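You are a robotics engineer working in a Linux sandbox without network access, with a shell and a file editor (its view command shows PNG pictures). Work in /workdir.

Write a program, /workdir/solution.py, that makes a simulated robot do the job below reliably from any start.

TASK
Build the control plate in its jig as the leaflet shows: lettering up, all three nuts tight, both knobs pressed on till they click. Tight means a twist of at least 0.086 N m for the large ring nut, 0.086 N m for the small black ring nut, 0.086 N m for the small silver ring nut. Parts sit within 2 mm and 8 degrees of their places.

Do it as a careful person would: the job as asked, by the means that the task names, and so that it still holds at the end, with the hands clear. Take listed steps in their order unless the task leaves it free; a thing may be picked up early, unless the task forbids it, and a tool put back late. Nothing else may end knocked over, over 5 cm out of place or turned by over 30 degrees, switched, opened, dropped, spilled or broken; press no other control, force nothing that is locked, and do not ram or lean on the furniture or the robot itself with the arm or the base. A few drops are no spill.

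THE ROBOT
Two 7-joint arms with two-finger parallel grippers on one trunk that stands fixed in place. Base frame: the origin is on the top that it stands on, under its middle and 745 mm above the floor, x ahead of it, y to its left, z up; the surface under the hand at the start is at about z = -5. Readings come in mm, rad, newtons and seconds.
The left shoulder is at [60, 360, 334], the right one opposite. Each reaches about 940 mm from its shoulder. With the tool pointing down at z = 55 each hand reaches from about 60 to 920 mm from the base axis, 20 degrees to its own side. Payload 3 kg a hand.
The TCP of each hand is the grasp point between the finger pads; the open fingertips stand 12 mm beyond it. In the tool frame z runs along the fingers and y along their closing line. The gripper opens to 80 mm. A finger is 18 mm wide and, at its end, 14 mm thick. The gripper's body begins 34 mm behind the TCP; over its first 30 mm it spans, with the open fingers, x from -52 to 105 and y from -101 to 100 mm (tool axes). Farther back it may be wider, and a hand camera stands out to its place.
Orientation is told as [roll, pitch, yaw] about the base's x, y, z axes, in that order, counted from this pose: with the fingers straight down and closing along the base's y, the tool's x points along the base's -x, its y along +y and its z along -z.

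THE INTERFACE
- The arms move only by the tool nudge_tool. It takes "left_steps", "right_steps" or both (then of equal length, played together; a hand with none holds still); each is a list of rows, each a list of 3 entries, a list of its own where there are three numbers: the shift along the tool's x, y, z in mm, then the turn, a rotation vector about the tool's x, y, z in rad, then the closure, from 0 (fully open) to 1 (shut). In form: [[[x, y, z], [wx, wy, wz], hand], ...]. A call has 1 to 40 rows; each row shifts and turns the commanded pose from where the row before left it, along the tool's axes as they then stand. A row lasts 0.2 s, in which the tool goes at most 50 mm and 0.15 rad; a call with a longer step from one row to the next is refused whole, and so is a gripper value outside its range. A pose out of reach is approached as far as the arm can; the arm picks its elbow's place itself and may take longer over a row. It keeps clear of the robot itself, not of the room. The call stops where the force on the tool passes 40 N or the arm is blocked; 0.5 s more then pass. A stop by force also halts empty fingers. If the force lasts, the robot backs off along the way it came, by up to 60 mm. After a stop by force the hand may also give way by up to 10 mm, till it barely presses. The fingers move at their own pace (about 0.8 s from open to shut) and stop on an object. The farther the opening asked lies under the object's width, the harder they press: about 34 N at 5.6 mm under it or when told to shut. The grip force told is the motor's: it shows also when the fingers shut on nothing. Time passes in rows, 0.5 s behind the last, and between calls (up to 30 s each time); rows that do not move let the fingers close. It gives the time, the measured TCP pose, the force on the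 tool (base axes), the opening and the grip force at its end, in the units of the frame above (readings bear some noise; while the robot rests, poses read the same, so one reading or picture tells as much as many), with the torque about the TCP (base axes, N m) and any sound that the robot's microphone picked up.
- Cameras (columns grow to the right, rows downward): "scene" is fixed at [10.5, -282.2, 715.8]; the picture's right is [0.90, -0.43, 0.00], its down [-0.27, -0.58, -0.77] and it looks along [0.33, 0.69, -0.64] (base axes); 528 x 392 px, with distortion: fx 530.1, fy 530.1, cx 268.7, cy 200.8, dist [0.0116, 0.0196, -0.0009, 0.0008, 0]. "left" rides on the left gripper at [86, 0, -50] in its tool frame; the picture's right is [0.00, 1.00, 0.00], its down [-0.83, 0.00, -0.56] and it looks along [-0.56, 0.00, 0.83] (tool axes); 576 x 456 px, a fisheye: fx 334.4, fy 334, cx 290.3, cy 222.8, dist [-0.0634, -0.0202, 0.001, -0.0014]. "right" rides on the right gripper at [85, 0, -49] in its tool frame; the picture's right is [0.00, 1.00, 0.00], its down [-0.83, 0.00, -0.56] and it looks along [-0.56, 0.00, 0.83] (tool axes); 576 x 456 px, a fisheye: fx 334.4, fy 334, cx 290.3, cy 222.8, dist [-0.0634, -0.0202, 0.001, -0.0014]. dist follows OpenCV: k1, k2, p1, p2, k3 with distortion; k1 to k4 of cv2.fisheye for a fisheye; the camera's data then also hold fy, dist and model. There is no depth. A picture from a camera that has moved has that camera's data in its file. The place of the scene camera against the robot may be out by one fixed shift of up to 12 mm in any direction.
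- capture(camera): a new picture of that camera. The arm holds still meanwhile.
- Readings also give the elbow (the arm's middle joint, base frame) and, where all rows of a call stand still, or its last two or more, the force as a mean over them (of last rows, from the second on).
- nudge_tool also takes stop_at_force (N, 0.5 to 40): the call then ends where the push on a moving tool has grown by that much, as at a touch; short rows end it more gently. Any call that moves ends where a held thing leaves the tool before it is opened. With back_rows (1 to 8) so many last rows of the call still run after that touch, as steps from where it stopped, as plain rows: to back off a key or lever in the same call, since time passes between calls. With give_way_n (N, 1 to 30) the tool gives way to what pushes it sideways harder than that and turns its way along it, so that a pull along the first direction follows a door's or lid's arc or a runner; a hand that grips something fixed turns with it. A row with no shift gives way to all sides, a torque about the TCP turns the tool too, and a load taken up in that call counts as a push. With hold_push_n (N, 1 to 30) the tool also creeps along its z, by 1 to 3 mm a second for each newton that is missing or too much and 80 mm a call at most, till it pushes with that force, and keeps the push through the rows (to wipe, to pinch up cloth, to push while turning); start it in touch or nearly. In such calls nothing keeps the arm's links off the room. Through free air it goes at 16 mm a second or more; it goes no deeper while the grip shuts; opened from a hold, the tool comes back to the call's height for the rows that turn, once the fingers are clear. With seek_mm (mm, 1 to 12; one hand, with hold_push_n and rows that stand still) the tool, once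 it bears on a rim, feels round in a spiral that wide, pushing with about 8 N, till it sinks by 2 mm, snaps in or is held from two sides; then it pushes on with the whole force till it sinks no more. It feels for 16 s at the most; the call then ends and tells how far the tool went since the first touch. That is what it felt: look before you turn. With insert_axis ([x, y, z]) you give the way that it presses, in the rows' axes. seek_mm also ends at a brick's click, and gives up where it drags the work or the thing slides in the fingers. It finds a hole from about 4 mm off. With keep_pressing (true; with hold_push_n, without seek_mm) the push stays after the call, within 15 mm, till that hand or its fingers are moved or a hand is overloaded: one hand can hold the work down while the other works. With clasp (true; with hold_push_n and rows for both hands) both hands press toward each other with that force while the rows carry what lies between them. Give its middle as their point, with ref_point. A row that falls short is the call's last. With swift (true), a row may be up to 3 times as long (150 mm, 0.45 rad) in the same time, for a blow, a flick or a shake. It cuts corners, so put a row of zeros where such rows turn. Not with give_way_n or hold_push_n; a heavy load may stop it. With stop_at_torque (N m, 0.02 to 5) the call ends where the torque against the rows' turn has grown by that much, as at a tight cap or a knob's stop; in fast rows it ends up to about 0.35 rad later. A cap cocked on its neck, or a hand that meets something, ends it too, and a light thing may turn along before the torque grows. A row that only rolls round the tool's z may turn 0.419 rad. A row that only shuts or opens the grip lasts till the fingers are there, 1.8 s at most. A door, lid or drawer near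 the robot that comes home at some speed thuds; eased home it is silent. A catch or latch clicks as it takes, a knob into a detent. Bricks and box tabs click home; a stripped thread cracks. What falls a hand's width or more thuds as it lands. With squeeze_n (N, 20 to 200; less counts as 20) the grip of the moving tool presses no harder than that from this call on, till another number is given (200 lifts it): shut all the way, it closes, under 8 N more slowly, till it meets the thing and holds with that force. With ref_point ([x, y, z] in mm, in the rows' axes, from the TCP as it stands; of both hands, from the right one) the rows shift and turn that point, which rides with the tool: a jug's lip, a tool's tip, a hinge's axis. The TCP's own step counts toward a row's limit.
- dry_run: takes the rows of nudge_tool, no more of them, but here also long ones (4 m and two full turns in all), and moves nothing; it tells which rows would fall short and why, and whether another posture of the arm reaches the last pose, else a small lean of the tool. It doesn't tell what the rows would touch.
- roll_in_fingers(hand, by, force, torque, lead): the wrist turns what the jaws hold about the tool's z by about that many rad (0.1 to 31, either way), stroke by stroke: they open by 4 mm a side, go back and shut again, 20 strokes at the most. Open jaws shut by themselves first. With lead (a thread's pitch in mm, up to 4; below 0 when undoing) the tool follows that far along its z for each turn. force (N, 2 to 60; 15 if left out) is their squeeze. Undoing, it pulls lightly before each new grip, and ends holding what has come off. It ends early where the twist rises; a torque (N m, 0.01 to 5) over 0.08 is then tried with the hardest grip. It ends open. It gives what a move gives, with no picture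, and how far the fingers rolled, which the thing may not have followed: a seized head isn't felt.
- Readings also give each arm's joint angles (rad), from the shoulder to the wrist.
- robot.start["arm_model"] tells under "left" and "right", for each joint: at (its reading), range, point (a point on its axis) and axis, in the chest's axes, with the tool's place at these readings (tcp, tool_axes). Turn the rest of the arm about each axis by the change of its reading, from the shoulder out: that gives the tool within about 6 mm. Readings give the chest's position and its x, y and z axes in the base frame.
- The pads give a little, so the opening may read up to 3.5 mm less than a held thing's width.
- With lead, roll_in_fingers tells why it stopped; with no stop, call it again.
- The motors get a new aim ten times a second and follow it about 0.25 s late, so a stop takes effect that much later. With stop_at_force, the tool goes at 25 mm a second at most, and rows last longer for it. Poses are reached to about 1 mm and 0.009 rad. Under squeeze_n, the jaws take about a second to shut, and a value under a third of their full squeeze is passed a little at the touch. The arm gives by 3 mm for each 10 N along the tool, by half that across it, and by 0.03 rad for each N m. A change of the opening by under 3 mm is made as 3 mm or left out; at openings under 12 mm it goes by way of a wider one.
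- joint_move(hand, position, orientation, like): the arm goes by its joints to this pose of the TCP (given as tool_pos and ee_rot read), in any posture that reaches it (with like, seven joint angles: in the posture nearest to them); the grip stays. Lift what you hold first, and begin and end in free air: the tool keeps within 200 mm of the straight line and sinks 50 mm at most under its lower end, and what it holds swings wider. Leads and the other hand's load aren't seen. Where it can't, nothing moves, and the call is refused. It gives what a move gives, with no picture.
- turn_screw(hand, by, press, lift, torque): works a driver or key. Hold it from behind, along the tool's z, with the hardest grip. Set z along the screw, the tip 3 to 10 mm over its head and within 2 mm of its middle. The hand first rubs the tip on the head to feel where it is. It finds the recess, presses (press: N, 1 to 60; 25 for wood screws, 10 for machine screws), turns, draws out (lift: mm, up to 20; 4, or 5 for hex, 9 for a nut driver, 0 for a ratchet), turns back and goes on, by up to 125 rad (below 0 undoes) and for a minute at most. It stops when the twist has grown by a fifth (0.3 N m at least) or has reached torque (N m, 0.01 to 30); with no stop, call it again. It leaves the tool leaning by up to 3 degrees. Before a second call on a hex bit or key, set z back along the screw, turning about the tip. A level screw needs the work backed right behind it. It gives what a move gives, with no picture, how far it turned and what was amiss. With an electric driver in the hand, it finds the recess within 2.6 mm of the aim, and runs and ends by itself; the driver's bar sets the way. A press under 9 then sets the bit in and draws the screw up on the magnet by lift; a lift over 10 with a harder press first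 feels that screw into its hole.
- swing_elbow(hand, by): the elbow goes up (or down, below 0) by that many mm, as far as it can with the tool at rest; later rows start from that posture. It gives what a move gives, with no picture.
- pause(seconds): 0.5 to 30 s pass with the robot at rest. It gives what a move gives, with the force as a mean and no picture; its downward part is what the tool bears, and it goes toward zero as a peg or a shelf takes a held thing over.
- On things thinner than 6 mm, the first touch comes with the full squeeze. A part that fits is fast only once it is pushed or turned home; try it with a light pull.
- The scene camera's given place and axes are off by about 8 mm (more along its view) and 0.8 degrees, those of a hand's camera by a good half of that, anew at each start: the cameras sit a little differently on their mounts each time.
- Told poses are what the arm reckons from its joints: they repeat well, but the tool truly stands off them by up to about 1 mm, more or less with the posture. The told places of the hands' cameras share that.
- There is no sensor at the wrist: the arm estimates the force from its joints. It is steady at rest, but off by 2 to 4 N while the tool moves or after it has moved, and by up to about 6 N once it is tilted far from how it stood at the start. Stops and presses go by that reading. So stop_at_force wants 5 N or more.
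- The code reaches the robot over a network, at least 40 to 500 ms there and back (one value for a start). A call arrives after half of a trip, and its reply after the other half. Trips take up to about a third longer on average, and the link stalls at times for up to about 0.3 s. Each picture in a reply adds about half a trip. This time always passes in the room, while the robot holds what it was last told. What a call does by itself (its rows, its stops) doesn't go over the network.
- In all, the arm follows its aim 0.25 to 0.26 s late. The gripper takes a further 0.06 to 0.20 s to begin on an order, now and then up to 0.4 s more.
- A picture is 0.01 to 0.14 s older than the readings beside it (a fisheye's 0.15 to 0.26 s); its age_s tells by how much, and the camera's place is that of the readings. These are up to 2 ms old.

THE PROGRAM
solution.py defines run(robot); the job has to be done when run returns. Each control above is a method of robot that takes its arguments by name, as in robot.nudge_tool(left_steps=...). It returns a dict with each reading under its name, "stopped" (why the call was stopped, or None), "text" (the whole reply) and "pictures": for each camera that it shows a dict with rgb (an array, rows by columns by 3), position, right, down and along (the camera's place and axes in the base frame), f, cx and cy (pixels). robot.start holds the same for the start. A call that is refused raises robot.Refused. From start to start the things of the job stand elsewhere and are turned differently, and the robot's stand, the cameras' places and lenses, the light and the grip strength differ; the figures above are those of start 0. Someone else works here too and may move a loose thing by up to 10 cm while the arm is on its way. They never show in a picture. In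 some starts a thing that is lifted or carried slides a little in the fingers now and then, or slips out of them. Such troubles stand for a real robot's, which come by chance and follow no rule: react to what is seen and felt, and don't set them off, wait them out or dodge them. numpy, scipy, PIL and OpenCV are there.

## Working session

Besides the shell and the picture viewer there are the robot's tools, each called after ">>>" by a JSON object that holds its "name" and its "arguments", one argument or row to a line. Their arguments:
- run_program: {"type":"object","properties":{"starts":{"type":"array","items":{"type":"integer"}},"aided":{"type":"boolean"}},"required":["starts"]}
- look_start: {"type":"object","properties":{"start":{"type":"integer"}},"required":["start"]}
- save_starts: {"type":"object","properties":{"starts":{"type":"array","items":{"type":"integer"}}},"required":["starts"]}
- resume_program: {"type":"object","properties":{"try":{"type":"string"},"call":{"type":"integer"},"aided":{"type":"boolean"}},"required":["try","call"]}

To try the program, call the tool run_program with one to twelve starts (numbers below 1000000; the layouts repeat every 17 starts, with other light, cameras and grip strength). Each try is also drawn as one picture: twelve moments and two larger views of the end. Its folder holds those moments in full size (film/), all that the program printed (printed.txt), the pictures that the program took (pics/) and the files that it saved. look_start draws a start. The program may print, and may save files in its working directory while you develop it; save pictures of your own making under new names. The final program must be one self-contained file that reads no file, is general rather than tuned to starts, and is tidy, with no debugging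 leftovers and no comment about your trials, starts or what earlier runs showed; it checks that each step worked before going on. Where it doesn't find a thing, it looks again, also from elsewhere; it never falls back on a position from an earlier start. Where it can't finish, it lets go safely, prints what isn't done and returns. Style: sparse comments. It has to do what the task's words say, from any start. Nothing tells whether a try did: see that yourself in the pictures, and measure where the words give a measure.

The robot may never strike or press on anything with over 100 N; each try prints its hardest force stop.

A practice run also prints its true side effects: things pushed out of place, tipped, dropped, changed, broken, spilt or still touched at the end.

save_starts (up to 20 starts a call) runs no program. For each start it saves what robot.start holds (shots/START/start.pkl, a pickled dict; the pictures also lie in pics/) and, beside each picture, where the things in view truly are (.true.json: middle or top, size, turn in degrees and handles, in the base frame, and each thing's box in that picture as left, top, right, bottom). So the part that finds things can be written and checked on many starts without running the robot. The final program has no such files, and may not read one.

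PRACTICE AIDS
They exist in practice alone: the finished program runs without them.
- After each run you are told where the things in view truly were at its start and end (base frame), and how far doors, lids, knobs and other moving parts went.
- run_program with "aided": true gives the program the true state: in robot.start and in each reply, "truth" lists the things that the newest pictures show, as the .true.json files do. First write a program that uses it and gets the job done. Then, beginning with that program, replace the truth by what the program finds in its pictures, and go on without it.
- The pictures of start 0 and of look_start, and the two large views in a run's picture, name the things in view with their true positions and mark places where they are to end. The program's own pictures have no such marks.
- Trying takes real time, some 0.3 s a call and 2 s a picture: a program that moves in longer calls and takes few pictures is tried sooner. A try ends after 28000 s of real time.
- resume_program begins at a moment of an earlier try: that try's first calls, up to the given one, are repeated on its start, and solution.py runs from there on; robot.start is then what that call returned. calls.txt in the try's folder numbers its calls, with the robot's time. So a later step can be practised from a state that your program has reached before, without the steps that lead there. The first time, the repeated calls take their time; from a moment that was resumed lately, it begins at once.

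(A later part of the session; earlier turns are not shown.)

```bash
cd /workdir && cat src/p5.py src/p6.py
```

```text
# ---------------------------------------------------------------- the kit

# A place to grip a part: its middle, the width there, the hand's yaws, how low the fingers may reach, and a cost.
Hold = namedtuple("Hold", "point width yaws floor cost")
ACROSS_X, ACROSS_Y, ANY_WAY = (PI / 2, -PI / 2), (0, PI), tuple(np.arange(24) * PI / 12)


class Part:
    """seat and home are in the jig's frame. From the height entry the part goes straight down to its seat, or to
    within slack of it where it is then screwed or pressed; proud is how far it still stands above the seat."""

    def __init__(self, name, colour, shape, seat, entry, holds, home=None):
        self.name, self.colour, self.shape, self.entry, self.holds = name, colour, shape, entry, holds
        self.seat, self.home = Pose(seat), home and Pose(home)
        self.kind = name.split()[-1]
        self.round = self.kind in ("nut", "knob")
        self.period = {"pot": 2 * PI, "plate": 2 * PI, "switch": PI}.get(self.kind, 0.1)
        self.slack = {"nut": 7.0, "knob": 4.0}.get(self.kind, 3.2)
        self.stature = np.minimum(shape.middle, 12)
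        self.pose = self.last_seen = self.proud = None
        self.barred = []

    def freedom(self, spread):
        return np.multiply(spread, [1] * 5 + [not self.round])

    def rest(self, R):
        """The part turned so, centred on the origin and touching the plane there."""
        return Pose([*-(R @ self.shape.middle)[:2], -(self.shape.corners @ R[2]).min()], R)

    def rests(self):
        """The ways that the part can stand or lie."""
        standing = [rz(yaw) for yaw in np.arange(0, self.period, PI / (36 if self.kind == "plate" else 12))]
        lying = [rz(yaw) @ ry(PI / 2) @ rz(roll) for yaw in ANY_WAY for roll in np.arange(0, self.period, PI / 2)]
        return [self.rest(R) for R in standing + lying * (self.kind != "plate")]

    def attitudes(self):
        """All the ways that the part may lean."""
        if self.kind == "plate":
            return [rz(yaw) @ rot([a, b, 0]) for yaw, a, b in grid(np.r_[:2 * PI:0.14], [-.4, 0, .4], [-.3, 0, .3])]
        return [rz(yaw) @ ry(tilt) @ rz(roll) for tilt in np.r_[0.17:PI / (2 if self.kind == "nut" else 1):0.35]
                for yaw in np.r_[:2 * PI:0.35 / np.sin(tilt)] for roll in np.r_[:self.period:PI / 4]]

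    def turned(self, pose, yaw, roll):
        """A resting pose turned on the spot about the upright and about the part's own axis."""
        return self.rest(rz(yaw) @ pose.R @ rz(roll)).moved(pose.p - self.rest(pose.R).p)


def kit():
    """The parts in the leaflet's order."""
    def pot(colour, x):
        holds = [Hold((0, 0, 22), 17.6, ACROSS_X, 11, 0), Hold((0, 0, 31), 7.8, ANY_WAY, 25.4, 1.5),
                 Hold((0, -3, 21), 23.5, ACROSS_Y, 11, 3), Hold((0, 0, 40), 6, ANY_WAY, 33.4, 6)]
        return Part(colour + " pot", colour, pot_shape(colour), (x, 0, POCKET_FLOOR), JIG_TOP, holds)

    def nut(name, colour, radius, x, home):
        return Part(name, colour, nut_shape(radius, colour), (x, 0, 36.7), 63 if x < 0 else 55,
                    [Hold((0, 0, 5), 2 * radius, ANY_WAY, 1, 0)], (home, -45, POST))

    def knob(colour, x, home):
        return Part(colour + " knob", colour, knob_shape(colour), (x, 0, 44.3), 55,
                    [Hold((0, 0, 9), 19.5, ANY_WAY, -3, 0)], (home, 40, POST))

    return [Part("toggle switch", "cream", switch_shape(), (-PITCH, 0, POCKET_FLOOR), JIG_TOP,
                 [Hold((0, 0, 22), 13, ACROSS_Y, 11, 0), Hold((0, 0, 22), 16.5, ACROSS_X, 11, 0.5),
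                  Hold((0, 0, 31), 11.3, ANY_WAY, 26.4, 1.5)], (-245, -50, 0)),
            pot("blue", 0), pot("green", PITCH),
            Part("plate", "brass", plate_shape(), (0, 0, 34.7), 63,
                 [Hold((x, 0, z), 35.8, ACROSS_Y, -6, abs(x) / 16 + 2 * (z - 1))
                  for x in (0, -10, 10, -44, 44, -54, 54, -63, 63) for z in (1, 3.6)], (-199, 50.5, POST)),
            nut("large nut", "silver", 9.17, -PITCH, 140), nut("black nut", "black", 7.17, 0, 192),
            nut("silver nut", "silver", 7.17, PITCH, 244), knob("black", 0, 170), knob("cream", PITCH, 226)]


# ---------------------------------------------------------------- planning

# tool is the hand's pose in the part's frame, and clear its pose when drawn back from the part.
Grip = namedtuple("Grip", "cost tool clear width")
Transfer = namedtuple("Transfer", "cost grip goal height final")
PAD_POINTS = np.array([(x, 0, z) for z in (6, 7, 8, 8.7) for x in (0, -2.5, 2.5, -5, 5)])
GAP, LIFT, STROKE_STEP, INVERTED = 13.0, 14.0, PI / 12, -0.4


class Planner:
    """Finds the next transfer of a part: to its seat, or to a place where it can be gripped anew."""

    def __init__(self, room, jig, part):
        self.room, self.jig, self.part, self.known = room, jig, part, {}

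    def effort(self, pose):
        key = tuple(np.r_[pose.p, 100 * pose.R.ravel()].round())
            barred = any(norm(pose.p - bad.p) < 12 and norm(pose.R - bad.R) < 0.2 for bad in self.part.barred)
            self.known[key] = np.inf if barred else self.room.effort(pose)

    def grips(self, pose):
        """The ways to grip the part as it rests, the best first."""
        up, shape, found = pose.R[2], self.part.shape, []
        leans = np.radians(np.r_[-50:51:10, 55:71:2.5] if up[2] > 0.97 else np.r_[-180:180:5])
        for hold in self.part.holds[:1 if up[2] < INVERTED else None]:
            tips = grid([-9, 9], np.outer([-0.5, 0.5], hold.width + np.array([0, GAP, GAP + 28])).ravel(), [12])
            body = hand_points(hold.width)[60:]
            rolled = abs(up[2]) < 0.8 and hold.yaws is ANY_WAY
            for yaw, lean in product(np.arctan2(up[1], up[0]) + np.array([0, PI]) if rolled else hold.yaws, leans):
                R = downward(yaw, lean)
                if abs(up @ R[:, 1]) > 0.6 or up @ R[:, 2] > -0.3:
                    continue
                at = hold.point + (tips - PAD_POINTS[:, None]) @ R.T
                fits = (at[..., 2].min(1) > hold.floor - 0.01) | (up[2] < INVERTED)
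                fits &= self.room.distance(pose(at), 1.0).min(1) > 0.2
                pad = PAD_POINTS[fits.argmax()]
                tool = Pose(hold.point - R @ pad, R)
                if fits.any() and not ((tool(body) > shape.low) & (tool(body) < shape.high)).all(1).any():
                    back = 20 - min(0, tool.inv(shape.corners)[:, 2].min())
                    cost = hold.cost + 6 * np.arccos(min(1, -up @ R[:, 2])) + 0.3 * (pad[2] - 6)
                    found.append(Grip(cost, tool, tool @ Pose([0, 0, -back]), hold.width))
        return sorted(found, key=first)

    def has_room(self, pose, grip, height):
        at = pose @ grip.tool
        return (self.room.clear(hand_points(grip.width + GAP), [at, pose @ grip.clear], 0)
                and self.room.clear(hand_points(grip.width), [at, at.raised(height)], 0))

    def access(self, pose, grip, height):
        """The effort of taking or leaving the part at a pose; infinite where the hand has no room."""
        at = pose @ grip.tool
        if not self.has_room(pose, grip, height) or self.effort(at) == np.inf:
            return np.inf
        return (self.effort(at) + self.effort(at.raised(height)) + self.effort(pose @ grip.clear)) / 3

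    @lru_cache(50)
    def has_ways(self, pose, grip, height):
        at, loaded = pose @ grip.tool, np.vstack([hand_points(grip.width), grip.tool.inv(self.part.shape.hull)])
        return (any(self.room.ways_in(hand_points(grip.width + GAP), pose @ grip.clear, at))
                and any(self.room.ways_in(loaded, at.raised(height), at)))

    def stroke(self, tool):
        """How far the hand can turn clockwise from a pose, and the effort of it."""
        efforts = [self.effort(tool @ Pose(R=rz(k * STROKE_STEP))) for k in range(1, 6)]
        steps = next((k for k, effort in enumerate(efforts) if effort == np.inf), len(efforts))
        return steps * STROKE_STEP, (sum(efforts[:steps]) + 30 * (len(efforts) - steps)) / len(efforts)

    def turns(self, tool):
        """The hand's poses while it works on the seated part."""
        return [tool, tool @ Pose(R=rz(self.stroke(tool)[0]))] if self.part.kind == "nut" else [tool]

    def transfers(self, pose, goals, height, final):
        screwed, bound = final and self.part.kind == "nut", np.inf
        # Held at a steep lean, a part shows end-on and cannot be measured well enough for its seat.
        lean = 0.05 if screwed else 0.55 if final and self.room.daring <= 0 else PI
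        for grip in takewhile(lambda g: g.cost < bound, self.grips(pose)):
            taking = self.access(pose, grip, LIFT) if PI - grip.tool.tilt <= lean else np.inf
            for extra, goal in goals if taking < np.inf else []:
                cost = grip.cost + taking + self.access(self.jig @ goal, grip, height)
                if cost < np.inf and self.has_ways(pose, grip, LIFT):
                    cost += 0.4 * norm(rotvec(self.jig.R @ goal.R @ pose.R.T))
                    cost += 2 * self.stroke(self.jig @ goal @ grip.tool)[1] if screwed else 0
                    if final and cost < bound and self.has_ways(self.jig @ goal, grip, height):
                        bound = cost
                    yield Transfer(cost + extra, grip, goal, height, final)

    def best(self, pose, goals, height, final, count, stages=None):
        """The cheapest transfer; with stages, one after which a plan of that depth leads on."""
        options = sorted(islice(self.transfers(pose, goals, height, final), count), key=first)
        for t in options[:25]:
            goal = self.jig @ t.goal
            if self.has_ways(goal, t.grip, height) and (stages is None or self.plan(goal, stages, 6)):
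                return t
        return None

    def spots(self, start, rest, on_jig=False):
        """Free places on the board or the jig to set the part down, with their costs."""
        points = grid(np.r_[-240:241:10], np.r_[-70:71:10], [0])
        if on_jig:
            points = np.vstack([grid([-78, -26, 26, 78], [-23, 0, 23], [JIG_TOP]), grid([-PITCH, 0, PITCH], [23], [JIG_TOP])])
        around, oblong = rest(self.part.shape.hull)[:, :2], self.part.kind == "plate"
        extent = np.abs(around).max(0) if oblong else np.full(2, norm(around, axis=1).max())
        patch = grid(*(np.linspace(-e, e, int(e / 3)) for e in extent + 4), [2])
        under = self.jig(points[:, None] + patch)
        free = np.minimum(self.room.distance(under, 2.0), self.room.distance(under + [0, 0, 10], 2.0)).min(1) > 1
        points = points[free & (on_jig | (self.room.distance(under, 3.0).max(1) < 3))]
        if rest.R[2] @ start.R[2] > 0.99:
            points = points[norm(self.jig(points) - start(self.part.shape.middle), axis=1) > 40]
        rails = [(-12, self.part.home @ Pose(R=rz(yaw))) for yaw in ACROSS_Y if oblong and start.apart(self.jig @ self.part.home) > 5]
        if not len(points):
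            return rails
        cost = (np.abs(norm((self.jig(points) - SHOULDER)[:, :2], axis=1) - 340) / 100
                + norm(self.jig(points) - start.p, axis=1) / 300 - self.room.distance(self.jig(points + [0, 0, 30])) / 10)
        chosen = []
        for i in np.argsort(cost):
            if on_jig or (len(chosen) < 4 and all(norm(points[i] - points[k]) > 35 for k in chosen)):
                chosen.append(i)
        return rails + [(cost[i], Pose(points[i], rz(yaw)) @ rest) for i in chosen for yaw in (ACROSS_Y if oblong else ANY_WAY[::2])]

    def plan(self, pose, stages, count=400, to_seat=True):
        """To the seat, else as far down this list as stages allows: stand the part on the board, stand it on the
        jig, turn it so that it can be stood up, move it anywhere."""
        part = self.part
        if pose.R[2, 2] < INVERTED:
            lying = [spot for roll in ANY_WAY[::6] for spot in self.spots(pose, part.rest(ry(PI / 2) @ rz(roll)))]
            return self.best(pose, lying, 10, False, 60) or self.best(pose, self.spots(pose, part.rest(pose.R)), 10, False, 60)
        seats = [(0, part.seat @ Pose(R=rz(yaw))) for yaw in (ANY_WAY if part.round else [0])]
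        found = to_seat and self.best(pose, seats, part.entry + 7 - part.seat.p[2], True, count)
        same = Pose() if part.kind == "plate" else part.rest(pose.R)
        ways = [(Pose(), False, 0), (Pose(), True, 0), (same, False, 2), (same, False, None)]
        for rest, on_jig, later in ways[:stages]:
            found = found or self.best(pose, self.spots(pose, rest, on_jig), 10, False, count // 3, later)
        return found


# ---------------------------------------------------------------- the workplace

LEVEL, RESTING, FREE = [5, 5, 5, 0, 0, 0.1], [4, 4, 0.5, 0.002, 0.002, 0.15], [6, 6, 6, 0.3, 0.3, 0.3]
GROUNDS = ["table", "board", "jig", ("plate", "body")]


class Bench:
    """What is known of the workplace."""

    def __init__(self):
        self.room, self.parts, self.jig, self.foot = Room(), kit(), None, None
        self.plate = next(part for part in self.parts if part.kind == "plate")

    def set_jig(self, jig):
        self.jig, self.room.ceiling = jig, jig.p[2] + 56
        boxes = {"table": ([-900, -900, -100], [900, 900, -BOARD_DROP]), "board": ([-280, -100, -30], [280, 100, 0]),
                 "jig": ([-90, -35, 0], [90, 35, JIG_TOP]), "end cleats": ([-99, -16, 0], [99, 16, 10]),
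                 "left cleats": ([-86, -44, 0], [-58, 44, 10]), "right cleats": ([58, -44, 0], [86, 44, 10]),
                 "wall": ([-600, -900, -100], [-320, 900, 1500]), "next board": ([305, -100, -30], [900, 100, 30])}
        for name, (low, high) in boxes.items():
            self.room.add(name, jig, low, high)
        self.room.add("next leaflet", jig @ Pose([370, 150, -BOARD_DROP], LEAFLET_LEAN), [0, 0, 0], [450, 100, 300])
        for part in self.parts:
            if part.kind == "plate":
                for x in (-27, 27):
                    self.room.add("rail %d" % x, jig @ part.home, [x - 4, -22, -POST], [x + 4, 22, 0])
            elif part.round:
                r = part.shape.high[0] - 1.5
                self.room.add(part.name + " post", jig @ part.home, [-r, -r, -POST], [r, r, part.shape.middle[2]])

    def set_leaflet(self, foot):
        self.foot = foot
        self.room.add("leaflet", foot @ Pose(R=LEAFLET_LEAN), [-216, -2, 0], [216, 100, 300])

    def set_part(self, part, pose):
        """Notes where a part rests; None while it is held or lost."""
        if part.pose is not None:
            part.last_seen = part.pose(part.shape.middle)
        part.pose = pose
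        self.room.place(part, pose)

    def planner(self, part, *seated):
        """A planner for a part in a room without it, and with some others taken as seated."""
        room = copy(self.room)
        room.boxes = dict(room.boxes)
        for other in (*seated, part):
            room.place(other, None if other is part else self.jig @ other.seat)
        return Planner(room, self.jig, part)

    def gets_barred(self, part):
        """Whether the parts that are fitted earlier would leave hardly a way to take this one."""
        def ways(planner):
            return len(list(islice((g for g in planner.grips(part.pose) if planner.access(part.pose, g, LIFT) < np.inf), 5)))
        return ways(self.planner(part, *self.parts[:self.parts.index(part)])) < ways(self.planner(part))

    def on_ground(self, points):
        """Points dropped onto whatever broad thing lies under them."""
        z = np.full(np.shape(points)[:-1], -np.inf)
        for name in set(GROUNDS) & set(self.room.boxes):
            centre, axes, half = self.room.boxes[name]
            over = (np.abs((points - centre) @ axes) < half)[..., :2].all(-1)
            z = np.where(over, np.maximum(z, centre[2] + half[2]), z)
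        return np.concatenate([points[..., :2], z[..., None]], -1)

    def others(self, *parts):
        return [(other.shape, other.pose) for other in self.parts if other not in parts and other.pose is not None]

    @staticmethod
    def spot_jig(view):
        poses = [Pose([300, 330, 9], rz(yaw - PI / 2)) for yaw in np.radians(np.r_[-24:25:3])]
        found = scan(view, JIG, poses, grid(np.r_[-120:121:4], np.r_[-220:221:4], [0]), 2.5)
        return max((fit(view, JIG, pose, [9, 9, 9, 0, 0, 0.1], (), (8, 5, 3, 2)) for _, pose in found[:3]),
                   key=second)

    def spot_leaflet(self, view):
        poses = [self.jig @ Pose([0, 170, -BOARD_DROP], rz(yaw) @ LEAFLET_LEAN) for yaw in np.radians(np.r_[-20:21])]
        shifts = grid(np.r_[-150:151:5], np.r_[-55:70:3], [0]) @ self.jig.R.T
        return scan(view, LEAFLET, poses, shifts, 2)[0][1] @ Pose(R=LEAFLET_LEAN.T)

    def leads(self, view, part, near, radius, count):
        """Places near a point where something like the part shows, as (strength, place) pairs."""
        xs, ys = np.r_[-310:370:2], np.r_[-260:240:2]
        ground = self.on_ground(self.jig(grid(xs, ys, [0])))
        points = ground + part.stature
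        scale, uv = view.focal[0] / norm(near - view.camera.p), view.project(points)
        blur = scale * (12 if part.kind == "plate" else part.shape.radius ** 0.5)
        heat = view.sample(uv.reshape(len(xs), -1, 2), cv2.GaussianBlur(view.salience(part.colour, scale * part.shape.high[0]), (0, 0), blur))
        free = view.inside(uv) & (self.room.distance(ground + [0, 0, 80], 3.0) > 2)
        free &= (self.foot.inv(points)[:, 1] < -3) | (abs(self.foot.inv(points)[:, 0]) > 215)
        for shape, pose in self.others(part, self.plate) + [(finger_shape(view.opening), view.tool)]:
            eye = pose.inv(view.camera.p)
            rays = unit(pose.inv(points) - eye)
            close = norm(np.cross(rays, shape.middle - eye), axis=1) < shape.radius
            free[close] &= np.isinf(shape.cast(eye, rays[close])[0])
        heat *= heat == ndimage.maximum_filter(heat, 7)
        heat = heat.ravel() * free / (1 + (norm((points - near)[:, :2], axis=1) / radius) ** 2)
        found = []
        for i in np.argsort(-heat)[:(heat > 0.25 * heat.max()).sum()]:
            if len(found) < count and all(norm((ground[i] - place)[:2]) > 0.6 * part.shape.radius for _, place in found):
                found.append((heat[i] / heat.max(), ground[i]))
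        return found

    def recognise(self, view, part, place):
        """The resting pose near a place that suits a picture best, and its score."""
        scale, reach = view.focal[0] / norm(place - view.camera.p), 6 + part.shape.radius / 3
        step = max(1.0, 1.3 / scale, part.shape.radius / 40)
        span = np.arange(-reach, reach, step)
        shifts = self.on_ground(place + grid(span, span, [0])) - place
        found = scan(view, part.shape, [rest.moved(place) for rest in part.rests()], shifts, 0.7 * step * scale)
        return max((fit(view, part.shape, pose, RESTING, (), (4, 2.5, 2)) for _, pose in found[:6]), key=second)

    def identify(self, view, part, near):
        """Like recognise, but from close by and more exactly."""
        places = [place for _, place in self.leads(view, part, near, 15, 1)] + [self.on_ground(near)]
        fits = [self.refine(view, part, max((self.recognise(view, part, place) for place in places), key=second)[0])]
        if part.home and norm((self.jig(part.home.p) - near)[:2]) < 20:
            fits.append(self.refine(view, part, self.jig @ part.home))
        return fits[-1] if fits[-1][1] > fits[0][1] - 0.05 else fits[0]

    def is_post(self, part, pose):
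        """Whether a fit has taken one of the round parts' posts for the part."""
        off = {other: self.jig.inv(pose(part.shape.middle)) - other.home(other.shape.middle) for other in self.parts if other.round}
        return any(norm(d[:2]) < 9 and (other is not part or abs(d[2]) > 3 or pose.tilt > 0.3) for other, d in off.items())

    def resolve(self, views, part, near):
        """The pose near a point that suits two pictures best, however the part leans, and its score."""
        (view, other), shape, step = views, part.shape, 0.4 * part.shape.radius ** 0.5
        a, b = (unit((self.leads(v, part, near, 15, 1) or [(0, near)])[0][1] + part.stature - v.camera.p) for v in views)
        depth = np.linalg.lstsq(np.c_[a, -b], other.camera.p - view.camera.p, rcond=None)[0][0]
        middle = view.camera.p + a * np.clip(depth, *(norm(near - view.camera.p) + np.array([-45, 20])))
        poses, span = [Pose(middle - R @ shape.middle, R) for R in part.attitudes()], np.r_[-6:7] * step
        found = scan(view, shape, poses, grid(span, span, [0]) @ view.camera.R.T, 1.4 * step)
        poses = [fit(view, shape, pose, FREE, (), (3 * step, 4, 2.5))[0] for _, pose in found[:40]]
        poses = [pose for _, pose in scan(other, shape, poses, np.outer(np.r_[-25:26], a), 2.5)[:10]]
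        for _ in range(3):
            pose, score = max((fit(view, shape, pose, FREE, self.others(part), (9, 6, 4, 2.5, 2), also=[other])
                               for pose in poses), key=second)
            poses = [pose @ Pose(R=rz(roll)) for roll in np.r_[:part.period:PI / 6]]
        return pose, score

    def refine(self, view, part, pose):
        """The best fit near a resting pose, whichever side of the part shows, and its score."""
        span, spread, others = np.r_[-6:6.1:0.5], part.freedom(RESTING), self.others(part)
        fits = [fit(view, part.shape, pose, spread, others)]
        for roll in np.arange(0, part.period, PI if part.kind == "plate" else PI / 2 if pose.tilt > 0.3 else PI / 6):
            poses = [part.turned(pose, yaw, roll) for yaw in ([0] if part.round else np.r_[-6:7:2] / part.shape.radius)]
            start = scan(view, part.shape, poses, grid(span, span, [0]), 1.5)[0][1]
            fits.append(fit(view, part.shape, start, spread, others, (4, 2.5, 2)))
        return best_fit(view, part.shape, fits)

    def refit_jig(self, view, held):
        """The jig as it shows from here, which takes out the arm's error in this posture."""
        others, span = self.others() + [held], np.r_[-30:31:1.5]
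        if len(visible(JIG, others)(view, view.camera.inv @ self.jig)[0]) < 30:
            return self.jig
        jig, score = fit(view, JIG, self.jig, LEVEL, others, (8, 5, 3, 2))
        if score < 0.72:
            found = scan(view, JIG, [self.jig @ Pose(R=rz(yaw)) for yaw in np.r_[-6:7] / 50], grid(span, span, [0]), 3)
            jig, score = max([(jig, score)] + [fit(view, JIG, pose, RESTING, others) for _, pose in found[:3]], key=second)
        if score < 0.4:
            raise Trouble("the jig is not where it was")
        if score > 0.72 and norm((jig.p - self.jig.p)[:2]) > 3.5:
            self.shift_board(Pose([*jig.p[:2], self.jig.p[2]], rz(jig.yaw)) @ self.jig.inv)
        return jig

    def shift_board(self, shift):
        """Notes that the board has slid, with all that is on it."""
        for part in self.parts:
            if part.pose is not None and self.on_ground(part.pose.p)[2] > self.jig.p[2] - 1:
                self.set_part(part, shift @ part.pose)
        self.set_jig(shift @ self.jig)

    def over_seat(self, view, part):
        """The best fit on the part's way down to its seat, its score, and how far it has yet to go."""
        seat = self.refit_jig(view, (part.shape, self.jig @ part.seat)) @ part.seat
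        others, spread = self.others(part) + [(JIG_BLOCK, self.jig)], part.freedom([.1, .1, 3, .01, .01, .02])
        pose, score = max((fit(view, part.shape, seat.raised(rise), spread, others, (5, 3, 2))
                           for rise in np.arange(0, part.slack + 1, 1.3)), key=second)
        return pose, score, pose.p[2] - seat.p[2]
```

```bash
cd /workdir && cat src/p7.py
```

```text
# ---------------------------------------------------------------- the job

OVERVIEWS = [Pose([400, 330, 340], downward(0, 0.6)), Pose([330, 170, 340], downward(0, 0.4)),
             Pose([330, 380, 340], downward(-0.8, 0.2))]
TWISTS, STROKES, THREAD, LEANS, GRIP = (0.12, 0.105, 0.095), (1.3, 1.0, 0.7, 0.4), 0.75, (0, -0.1, 0.1), 34


def aimed(target, yaw, lean, distance):
    """The tool pose at which the camera sees a point from that far, clear of the fingers."""
    R = downward(yaw, lean)
    return Pose(target - R @ (distance * np.array([-0.43, 0, 0.903]) + [86, 0, -50]), R)


class Job(Bench):
    def __init__(self, robot):
        super().__init__()
        self.robot, self.arm = robot, Arm(robot, self.room)
        self.eye = Eye(robot, self.arm)
        self.doubtful = self.arm.pose

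    def look_at(self, target, distance, lean, opening=60, unlike=None):
        """A picture of a point from a handy side; with unlike, from another side than that view."""
        options = []
        for yaw, other, extra in product(ANY_WAY[::2], (-0.15, 0.1, 0.35, 0.6, 0.85), (0, 35, 90)):
            pose = aimed(target, yaw, other, distance + extra)
            roomy = pose.p[2] > self.jig.p[2] + 62 and norm((pose.p - SHOULDER)[:2]) > 125 + opening / 2
            if roomy and self.room.clear(hand_points(opening), [pose], 13):
                alike = 0 if unlike is None else 8 * max(0, pose.R[:, 1] @ unlike.tool.R[:, 1])
                options.append((self.room.effort(pose) + 6 * abs(other - lean) + extra / 10 + alike, pose))
        for cost, pose in sorted(options, key=first)[:6]:
            with suppress(OutOfReach):
                self.arm.visit(pose, opening=opening)
                return self.eye.look()
        raise OutOfReach("there is no view of %s" % target.round())

    def park_right_arm(self):
        start = told_pose(self.robot.start, "right")
        high, aside = Pose([*start.p[:2], 420], start.R), Pose([480, -380, 420], start.R)
        self.robot.nudge_tool(right_steps=rows_between(start, high, 0, 40) + rows_between(high, aside, 0, 40))

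    def survey(self):
        """Finds the jig, the leaflet and the parts that have no place of their own."""
        self.park_right_arm()
        leftmost = (ball_centres(self.arm.q[None])[0, :, 1] + RADII).max()
        self.room.add("wall", Pose(), [-900, max(525, leftmost + 18), -100], [900, 2000, 1500])
        wide = next((view for view in self.wide_views(None) if self.find_jig(view)), None)
        if wide is None:
            raise Lost("the jig is not in sight")
        self.eye.balance(wide, self.jig)
        self.set_leaflet(self.spot_leaflet(wide))
        for part in self.parts:
            self.set_part(part, part.home and self.jig @ part.home)
        for part in self.parts:
            if part.pose is None:
                self.search(part, wide)

    def find_jig(self, wide):
        """Measures the jig from close by, and with it how the camera sits on the hand."""
        jig, score = self.spot_jig(wide)
        if score < 0.6:
            return False
        self.set_jig(jig.raised(10))
        self.set_leaflet(jig @ Pose([0, 110, -BOARD_DROP]))
        views = [self.look_at(jig([0, 0, JIG_TOP]), 175, 0.6, 40)]
        views.append(self.look_at(jig([0, 0, JIG_TOP]), 160, 0.35, 14, views[0]))
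        self.eye.find_pads(views + [wide])
        jig = self.spot_jig(wide)[0]
        jigs = [fit(view, JIG, jig, LEVEL, (), (12, 8, 5, 3))[0] for view in views]
        scores = self.eye.calibrate(views + [wide], jigs)
        self.set_jig(fit(views[1], JIG, jigs[1], LEVEL)[0])
        return min(scores) > 0.5

    def wide_views(self, near):
        if near is not None:
            with suppress(OutOfReach):
                view = self.look_at(near, 230, 0.35, 80)
                yield view
                yield self.look_at(near, 230, 0.1, 80, view)
        for pose in OVERVIEWS:
            with suppress(OutOfReach):
                self.arm.visit(pose, opening=80)
                yield self.eye.look()

    def search(self, part, *views):
        """Looks for a part from afar, then from close by wherever it may be."""
        near, radius = (self.jig.p, 600) if part.last_seen is None else (part.last_seen, 120)
        tried = []
        for view in chain(views, self.wide_views(part.last_seen)):
            guesses = []
            for strength, place in self.leads(view, part, near, radius, 3 if part.kind in ("pot", "plate") else 12):
                pose, score = self.recognise(view, part, place)
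                if not self.is_post(part, pose):
                    guesses.append((score + 0.4 * strength, pose(part.shape.middle)))
            if part.home:
                guesses.append((self.refine(view, part, self.jig @ part.home)[1] + 0.2, self.jig(part.home(part.shape.middle))))
            fresh = (middle for _, middle in sorted(guesses, key=first, reverse=True)
                     if all(norm(middle - point) > 10 for point in tried))
            for middle in islice(fresh, 2):
                tried.append(middle)
                with suppress(OutOfReach):
                    if self.inspect(part, middle):
                        return
            radius *= 1.5
        raise Lost("the %s is nowhere to be seen" % part.name)

    def inspect(self, part, near):
        """Looks closely for a part near a point, from a second side too unless the first look settles it."""
        view = self.look_at(near, 120 + part.shape.radius, -0.15)
        pose, score = self.identify(view, part, near)
        if norm((self.jig(part.seat.p) - near)[:2]) < 35 and self.seated(view, part, score - 0.1):
            return True
        if part.kind == "pot" and self.accept(view, part, pose, score, 0.64):
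            return True
        other = self.look_at(near, 120 + part.shape.radius, -0.15, unlike=view)
        fits = [fit(view, part.shape, start, part.freedom(RESTING), self.others(part), also=[other])
                for start in (pose, self.identify(other, part, near)[0])]
        pose, score = self.resolve([view, other], part, near)
        pose, score = max(fits + [(pose, score - 0.05)], key=second)
        if part.period == PI and pose.R[:, 0] @ self.jig.R[:, 0] < 0:
            pose = pose @ Pose(R=rz(PI))
        return self.accept(view, part, pose, score, 0.5)

    def accept(self, view, part, pose, score, enough=None):
        """Notes a fit as the part's pose if the picture bears it out, else notes the part as lost."""
        good = (score > (enough or (0.47 if part.kind == "nut" else 0.4)) and not self.is_post(part, pose)
                and shows_colour(view, part.shape, pose, part.colour))
        self.set_part(part, pose if good else None)
        return good

    def seated(self, view, part, rival=0.0):
        pose, score, proud = self.over_seat(view, part)
        good = self.accept(view, part, pose, score * (score > rival and proud < part.slack))
        part.proud = proud if good else None
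        if good:
            self.room.place(part, self.jig @ part.seat)
        return good

    def arrival(self, part, transfer, tool):
        """The hand's poses at the end of a transfer."""
        last = self.jig @ transfer.goal @ tool
        return [last.raised(transfer.height)] + (Planner(self.room, self.jig, part).turns(last) if transfer.final else [last])

    def pick(self, part, transfer):
        """Takes a part; returns the hand's pose in its frame."""
        arm, planned, grip = self.arm, part.pose, transfer.grip
        self.set_part(part, None)
        arrival = self.arrival(part, transfer, grip.tool)
        loaded = np.vstack([hand_points(grip.width), grip.tool.inv(part.shape.hull)])
        way = arm.low_way(planned.raised(LIFT) @ grip.tool, arrival, loaded)
        self.set_part(part, planned)
        poses = [planned @ grip.clear, planned @ grip.tool]
        if way and any(self.room.ways_in(hand_points(grip.width + GAP), *poses, *way, *arrival)):
            poses += way + arrival
        arm.visit(*poses, opening=grip.width + GAP)
        view = self.eye.look()
        pose, score = self.refine(view, part, planned)
        if (not self.accept(view, part, pose, score) or norm(pose.R - planned.R) > 0.4 or norm(pose.p - planned.p) > 7
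                or (pose.apart(planned) > 3 and not self.planner(part).has_room(pose, grip, LIFT))):
            raise Trouble("the %s is not where it was" % part.name)
        arm.line(pose @ grip.clear)
        grasp = pose @ grip.tool
        self.set_part(part, None)
        tips = grasp(grid([-9, 9], [-10, 10], [12]))
        if (tips - self.on_ground(tips))[:, 2].min() < 1.6:
            touched = arm.feel(grasp @ Pose([0, 0, 3.5]))
            if touched and arm.pose.p[2] < grasp.p[2] + 2:
                arm.nudge(rows_between(arm.aim, arm.aim.raised(0.3), arm.closure, 1))
        else:
            arm.feel(grasp)
        if grasp.inv(arm.pose.p)[2] < -3.5:
            arm.line(pose @ grip.clear)
            raise OutOfReach("the fingers met something beside the %s" % part.name)
        arm.jaws(0, GRIP)
        arm.load, arm.taken_at = grip.tool.inv(part.shape.hull), arm.pose
        if abs(arm.opening - grip.width + 0.5) > 3:
            self.let_go(grip.width + GAP, norm(grip.tool.p - grip.clear.p))
            raise Trouble("the grip on the %s is not as planned" % part.name)
        tool = pose.inv @ arm.pose
        tool = tool @ Pose([0, tool.inv(grip.tool.p)[1], 0])
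        arm.line(arm.aim.raised(LIFT))
        return tool

    def let_go(self, opening, back):
        """Opens the fingers and draws them back, as far as the arm can."""
        self.arm.load = NOTHING
        self.arm.jaws(min(opening, 80))
        with suppress(OutOfReach):
            self.arm.line(self.arm.aim @ Pose([0, 0, -back]))

    def in_hand(self, view, part, tool):
        """Measures the hand's pose in the frame of the part that it holds."""
        held, pad = view.tool @ tool.inv, view.tool @ Pose([0, 0, 6])
        twirls = np.r_[-0.4:0.41:0.2] if part.kind in ("pot", "switch") else [0]
        fits = [fit(view, part.shape, held, part.freedom([.5, .5, .3, .002, .002, .01]))]
        starts = [pad @ Pose(R=ry(swing)) @ pad.inv @ held @ Pose(R=rz(twirl))
                  for swing in np.r_[-0.6:0.61:0.1] for twirl in twirls]
        shifts = grid(np.r_[-7:7.1:0.7], [0], np.r_[-4:8.1:0.7]) @ view.tool.R.T
        for _, start in scan(view, part.shape, starts, shifts, 2)[:4]:
            axes = np.c_[np.cross(view.tool.R[:, 1], start.R[:, 2]), view.tool.R[:, 1], start.R[:, 2]]
            pose, score = fit(view, part.shape, start, [2, .5, 2, .003, .1, .003 + max(twirls) / 8], axes=axes)
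            fits.append((pose, score - 0.06 - 0.01 * norm(pose.p - held.p)))
        pose, score = max(fits, key=second)
        if score < 0.4:
            raise Trouble("the %s does not sit in the fingers as it should" % part.name)
        return pose.inv @ view.tool

    def put(self, part, transfer, tool):
        """Sets the held part down, looking anew before each try."""
        arm, goal, height = self.arm, transfer.goal, transfer.height
        arm.bring(*self.arrival(part, transfer, tool))
        slack, may_hang = part.slack if transfer.final else 4.0, transfer.final and part.kind == "plate"
        for attempt in range(4):
            view = self.eye.look()
            if abs(arm.opening - transfer.grip.width + 0.5) > 3:
                raise Trouble("the %s has slipped" % part.name)
            tool = self.in_hand(view, part, tool)
            jig = self.refit_jig(view, (part.shape, view.tool @ tool.inv)) if transfer.final else self.jig
            target = jig @ goal @ tool
            arm.line(target.raised(height - 2), 0.3)
            # Each short leg takes out some of the arm's sideways error.
            any(arm.feel(target.raised(rise), 6) for rise in (19, 15.5, 13, 11, -8) if rise < height - 2.5)
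            if attempt and arm.pose.p[2] - target.p[2] > slack:
                arm.nudge(arm.still(3), hold_push_n=8, seek_mm=2, insert_axis=(-arm.pose.R[2]).tolist())
            if arm.pose.p[2] - target.p[2] < slack and not (may_hang and self.over_seat(self.eye.look(), part)[2] > slack):
                return tool
            arm.line(target.raised(height))
        raise Trouble("the %s does not go into its place" % part.name)

    def next_transfer(self, part, to_seat):
        """Plans with wide margins first."""
        for self.room.daring, stages in ((-5, 2), (0, 3), (7, 4))[part.kind != "pot":]:
            transfer = self.planner(part).plan(part.pose, stages, to_seat=to_seat)
            if transfer:
                self.room.daring = max(self.room.daring, 0)
                return transfer
        barred, part.barred = part.barred, []
        raise (Trouble if barred else Lost)("the hand cannot get at the %s" % part.name)

    def carry(self, part, to_seat=True):
        """One transfer of a part."""
        arm, transfer = self.arm, self.next_transfer(part, to_seat)
        arm.leave()
        self.doubtful = part.pose @ transfer.grip.tool
        tool = self.pick(part, transfer)
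        self.doubtful, arm.sounds = self.jig @ transfer.goal @ transfer.grip.tool, ""
        tool = self.put(part, transfer, tool)
        pose, arm.load = arm.pose @ tool.inv, NOTHING
        part.last_seen = pose(part.shape.middle)
        if transfer.final and part.kind == "nut":
            self.catch_thread(self.stroke(), tool.inv.p)
        self.let_go(transfer.grip.width + GAP, norm(transfer.grip.tool.p - transfer.grip.clear.p))
        view = self.eye.look()
        if not (self.seated(view, part) if transfer.final else self.accept(view, part, *self.refine(view, part, pose))):
            raise Trouble("the %s did not stay where it was put" % part.name)

    def stroke(self):
        """How far the hand can turn clockwise from here."""
        return next((angle for angle in STROKES if self.arm.suits(self.arm.aim @ Pose(R=rz(angle)))), 0.0)

    def catch_thread(self, angle, centre=(0, 0)):
        """Turns the held nut under a light push."""
        self.arm.nudge([[[0, 0, 0], [0, 0, angle / 7], 1.0]] * 7, hold_push_n=4, ref_point=[*centre[:2], 0])

    def hover(self, part, stances, opening):
        """Holds the hand over a seated part and measures it. A stance is a pose over the part and one to work on it,
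        both from the part's place; the handiest one is returned as it is for the part as measured."""
        arm, planner = self.arm, Planner(self.room, self.jig, part)

        def placed(stance):
            return [pose.moved(part.pose.p) for pose in stance]

        def cost(stance):
            above, at = placed(stance)
            turning = 2 * planner.stroke(at)[1] if part.kind == "nut" else 0
            return planner.effort(above) + planner.effort(at) + turning + 0.3 * norm(at.R - arm.aim.R) + 25 * (PI - above.tilt)

        stance = min(stances, key=cost)
        above, at = placed(stance)
        self.doubtful = at
        arm.jaws(opening)
        arm.bring(above, *planner.turns(at))
        if not self.seated(self.eye.look(), part):
            raise Trouble("the %s is not on its place" % part.name)
        return placed(stance)

    def roll(self, nut, pose, twist):
        """One stroke on a nut from a pose, with no twist under a push. Returns the angle and whether the nut withstood it."""
        arm = self.arm
        arm.line(pose, 0.4)
        if self.stroke() < STROKES[0]:
            arm.swivel(Planner(self.room, self.jig, nut).turns(pose)[1:])
            arm.line(pose, 0.4)
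        angle = self.stroke()
        if not angle:
            raise OutOfReach("the hand cannot turn the %s" % nut.name)
        if twist is None:
            arm.jaws(0, GRIP)
            self.catch_thread(angle)
            arm.jaws(nut.holds[0].width + GAP)
            return angle, False
        reply = self.robot.roll_in_fingers(hand="left", by=angle, force=15, torque=twist, lead=THREAD)
        arm.closure = float(1 - reply["left_opening"] / 80)
        stopped = arm.note(reply)
        if "blocked" in stopped or norm(arm.pose.p - pose.p) > 4:
            raise OutOfReach("the hand strayed while it turned the %s" % nut.name)
        return angle, "twist" in stopped

    def tighten(self, nut):
        """Rolls a nut down its thread, centring the hand anew now and then, till it withstands the twist twice."""
        arm, idle = self.arm, 0.0
        stances = [(Pose([0, 0, 35], downward(yaw, lean)), Pose([0, 0, 13], downward(yaw))) for yaw in ANY_WAY for lean in LEANS]
        for _ in range(12):
            above, pose = self.hover(nut, stances, nut.holds[0].width + GAP)
            arm.line(above, 0.5)
            if arm.feel(pose) and arm.pose.p[2] > pose.p[2] + 2:
                raise Trouble("the fingers met something beside the %s" % nut.name)
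            rolled = stops = 0
            while stops < 2 and (rolled < 14 or stops):
                sunk = rolled / (2 * PI) * THREAD
                # Once the nut is down and no stop comes, the fingers slip: less twist is asked.
                twist = None if nut.proud > 4 and rolled < 3 else TWISTS[min(int(idle / 14), len(TWISTS) - 1)]
                angle, tight = self.roll(nut, pose.raised(-min(sunk, nut.proud)), twist)
                rolled, stops, idle = rolled + angle, (stops + 1) * tight, idle + angle * (nut.proud - sunk < 0.5)
            arm.line(pose)
            arm.line(above)
            if stops and self.seated(self.eye.look(), nut) and nut.proud < 2:
                return
        raise Lost("the %s does not get tight" % nut.name)

    def press(self, knob):
        """Presses a knob with the shut fingertips, harder and harder, till it clicks."""
        arm = self.arm
        if "snap" not in arm.sounds:
            tips = [Pose([0, 0, knob.shape.high[2]], downward(yaw, lean)) @ Pose([7 * np.sign(lean), 0, -12])
                    for yaw in ANY_WAY for lean in LEANS]
            above, pose = self.hover(knob, [(pose.raised(22), pose) for pose in tips], 0)
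            arm.line(pose.raised(10), 0.5)
            arm.feel(pose.raised(-4))
            for push in (20, 30):
                if "snap" not in arm.sounds:
                    arm.nudge(arm.still(8), hold_push_n=push)
            if "snap" not in arm.sounds:
                arm.nudge([[[0, 0, 0.3], [0, 0, 0], 1.0]] * 40, stop_at_force=33)
            arm.nudge(rows_between(arm.aim, arm.aim.raised(12), arm.closure, 4))
            arm.line(above)
        if "snap" not in arm.sounds:
            raise Trouble("the %s did not click" % knob.name)

    def secure(self, part):
        return not self.gets_barred(part) or self.carry(part, to_seat=False)

    def build(self, part):
        if part.proud is None:
            self.carry(part)
        if part.proud is not None and part.round:
            (self.tighten if part.kind == "nut" else self.press)(part)
        return part.proud is not None

    def persist(self, step, part):
        """Repeats a step till it tells that it is done, finding the part anew where a mishap has moved it."""
        for _ in range(14):
            try:
                if part.pose is None:
                    self.search(part)
                if step(part):
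                    return
            except (Trouble, self.robot.Refused) as why:
                if len(self.arm.load):
                    with suppress(Trouble):
                        self.set_aside(part)
                if isinstance(why, Lost):
                    raise
                if isinstance(why, OutOfReach):
                    part.barred.append(self.doubtful)
                print("Trying again: %s." % why)
        raise Lost("the %s could not be fitted" % part.name)

    def havens(self, part):
        """Poses from which the load may be lowered: where it was taken, and over open places."""
        arm, poses = self.arm, []
        places = self.jig(grid(np.r_[-200:261:20], np.r_[-60:61:15], [0]))
        costs = norm(places - arm.aim.p, axis=1) / 60 - self.room.distance(places + [0, 0, 70], 70.0)
        for place, R in product(places[np.argsort(costs)[:8]], (arm.aim.R, arm.taken_at.R)):
            held = arm.load @ R.T
            poses.append(Pose(place - np.r_[(held.min(0) + held.max(0))[:2] / 2, (arm.points @ R[2]).min() - 10], R))
        poses, back = sorted(poses, key=lambda p: self.room.effort(p) + norm(p.R - arm.aim.R))[:6:2], [arm.taken_at.raised(44)]
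        return back + poses if part.kind == "plate" or norm((arm.aim.p - back[0].p)[:2]) < 5 else poses + back

    def set_aside(self, part):
        """Frees the hand after a mishap; what it still holds, perhaps lower than before, is set down by touch."""
        arm, load = self.arm, self.arm.load
        arm.load = NOTHING
        arm.jaws(0, GRIP)
        arm.load = np.vstack([load, load - 25 * arm.pose.R[2]])
        for pose in self.havens(part):
            with suppress(Trouble):
                if arm.opening > 2:
                    arm.bring(pose)
                    arm.feel(pose.raised(-46))
                break
        part.last_seen = self.on_ground(arm.pose.p)
        self.let_go(arm.opening + GAP, 30)


def run(robot):
    job = Job(robot)
    left = list(job.parts)
    try:
        job.survey()
        for part in job.parts:
            if part.kind == "pot":
                job.persist(job.secure, part)
        while left:
            job.persist(job.build, left[0])
            left.pop(0)
    except (Trouble, robot.Refused) as why:
        print("Stopped: %s. Not fitted: %s." % (why, ", ".join(part.name for part in left)))
    with suppress(Trouble, robot.Refused):
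        job.arm.visit(OVERVIEWS[0])
```

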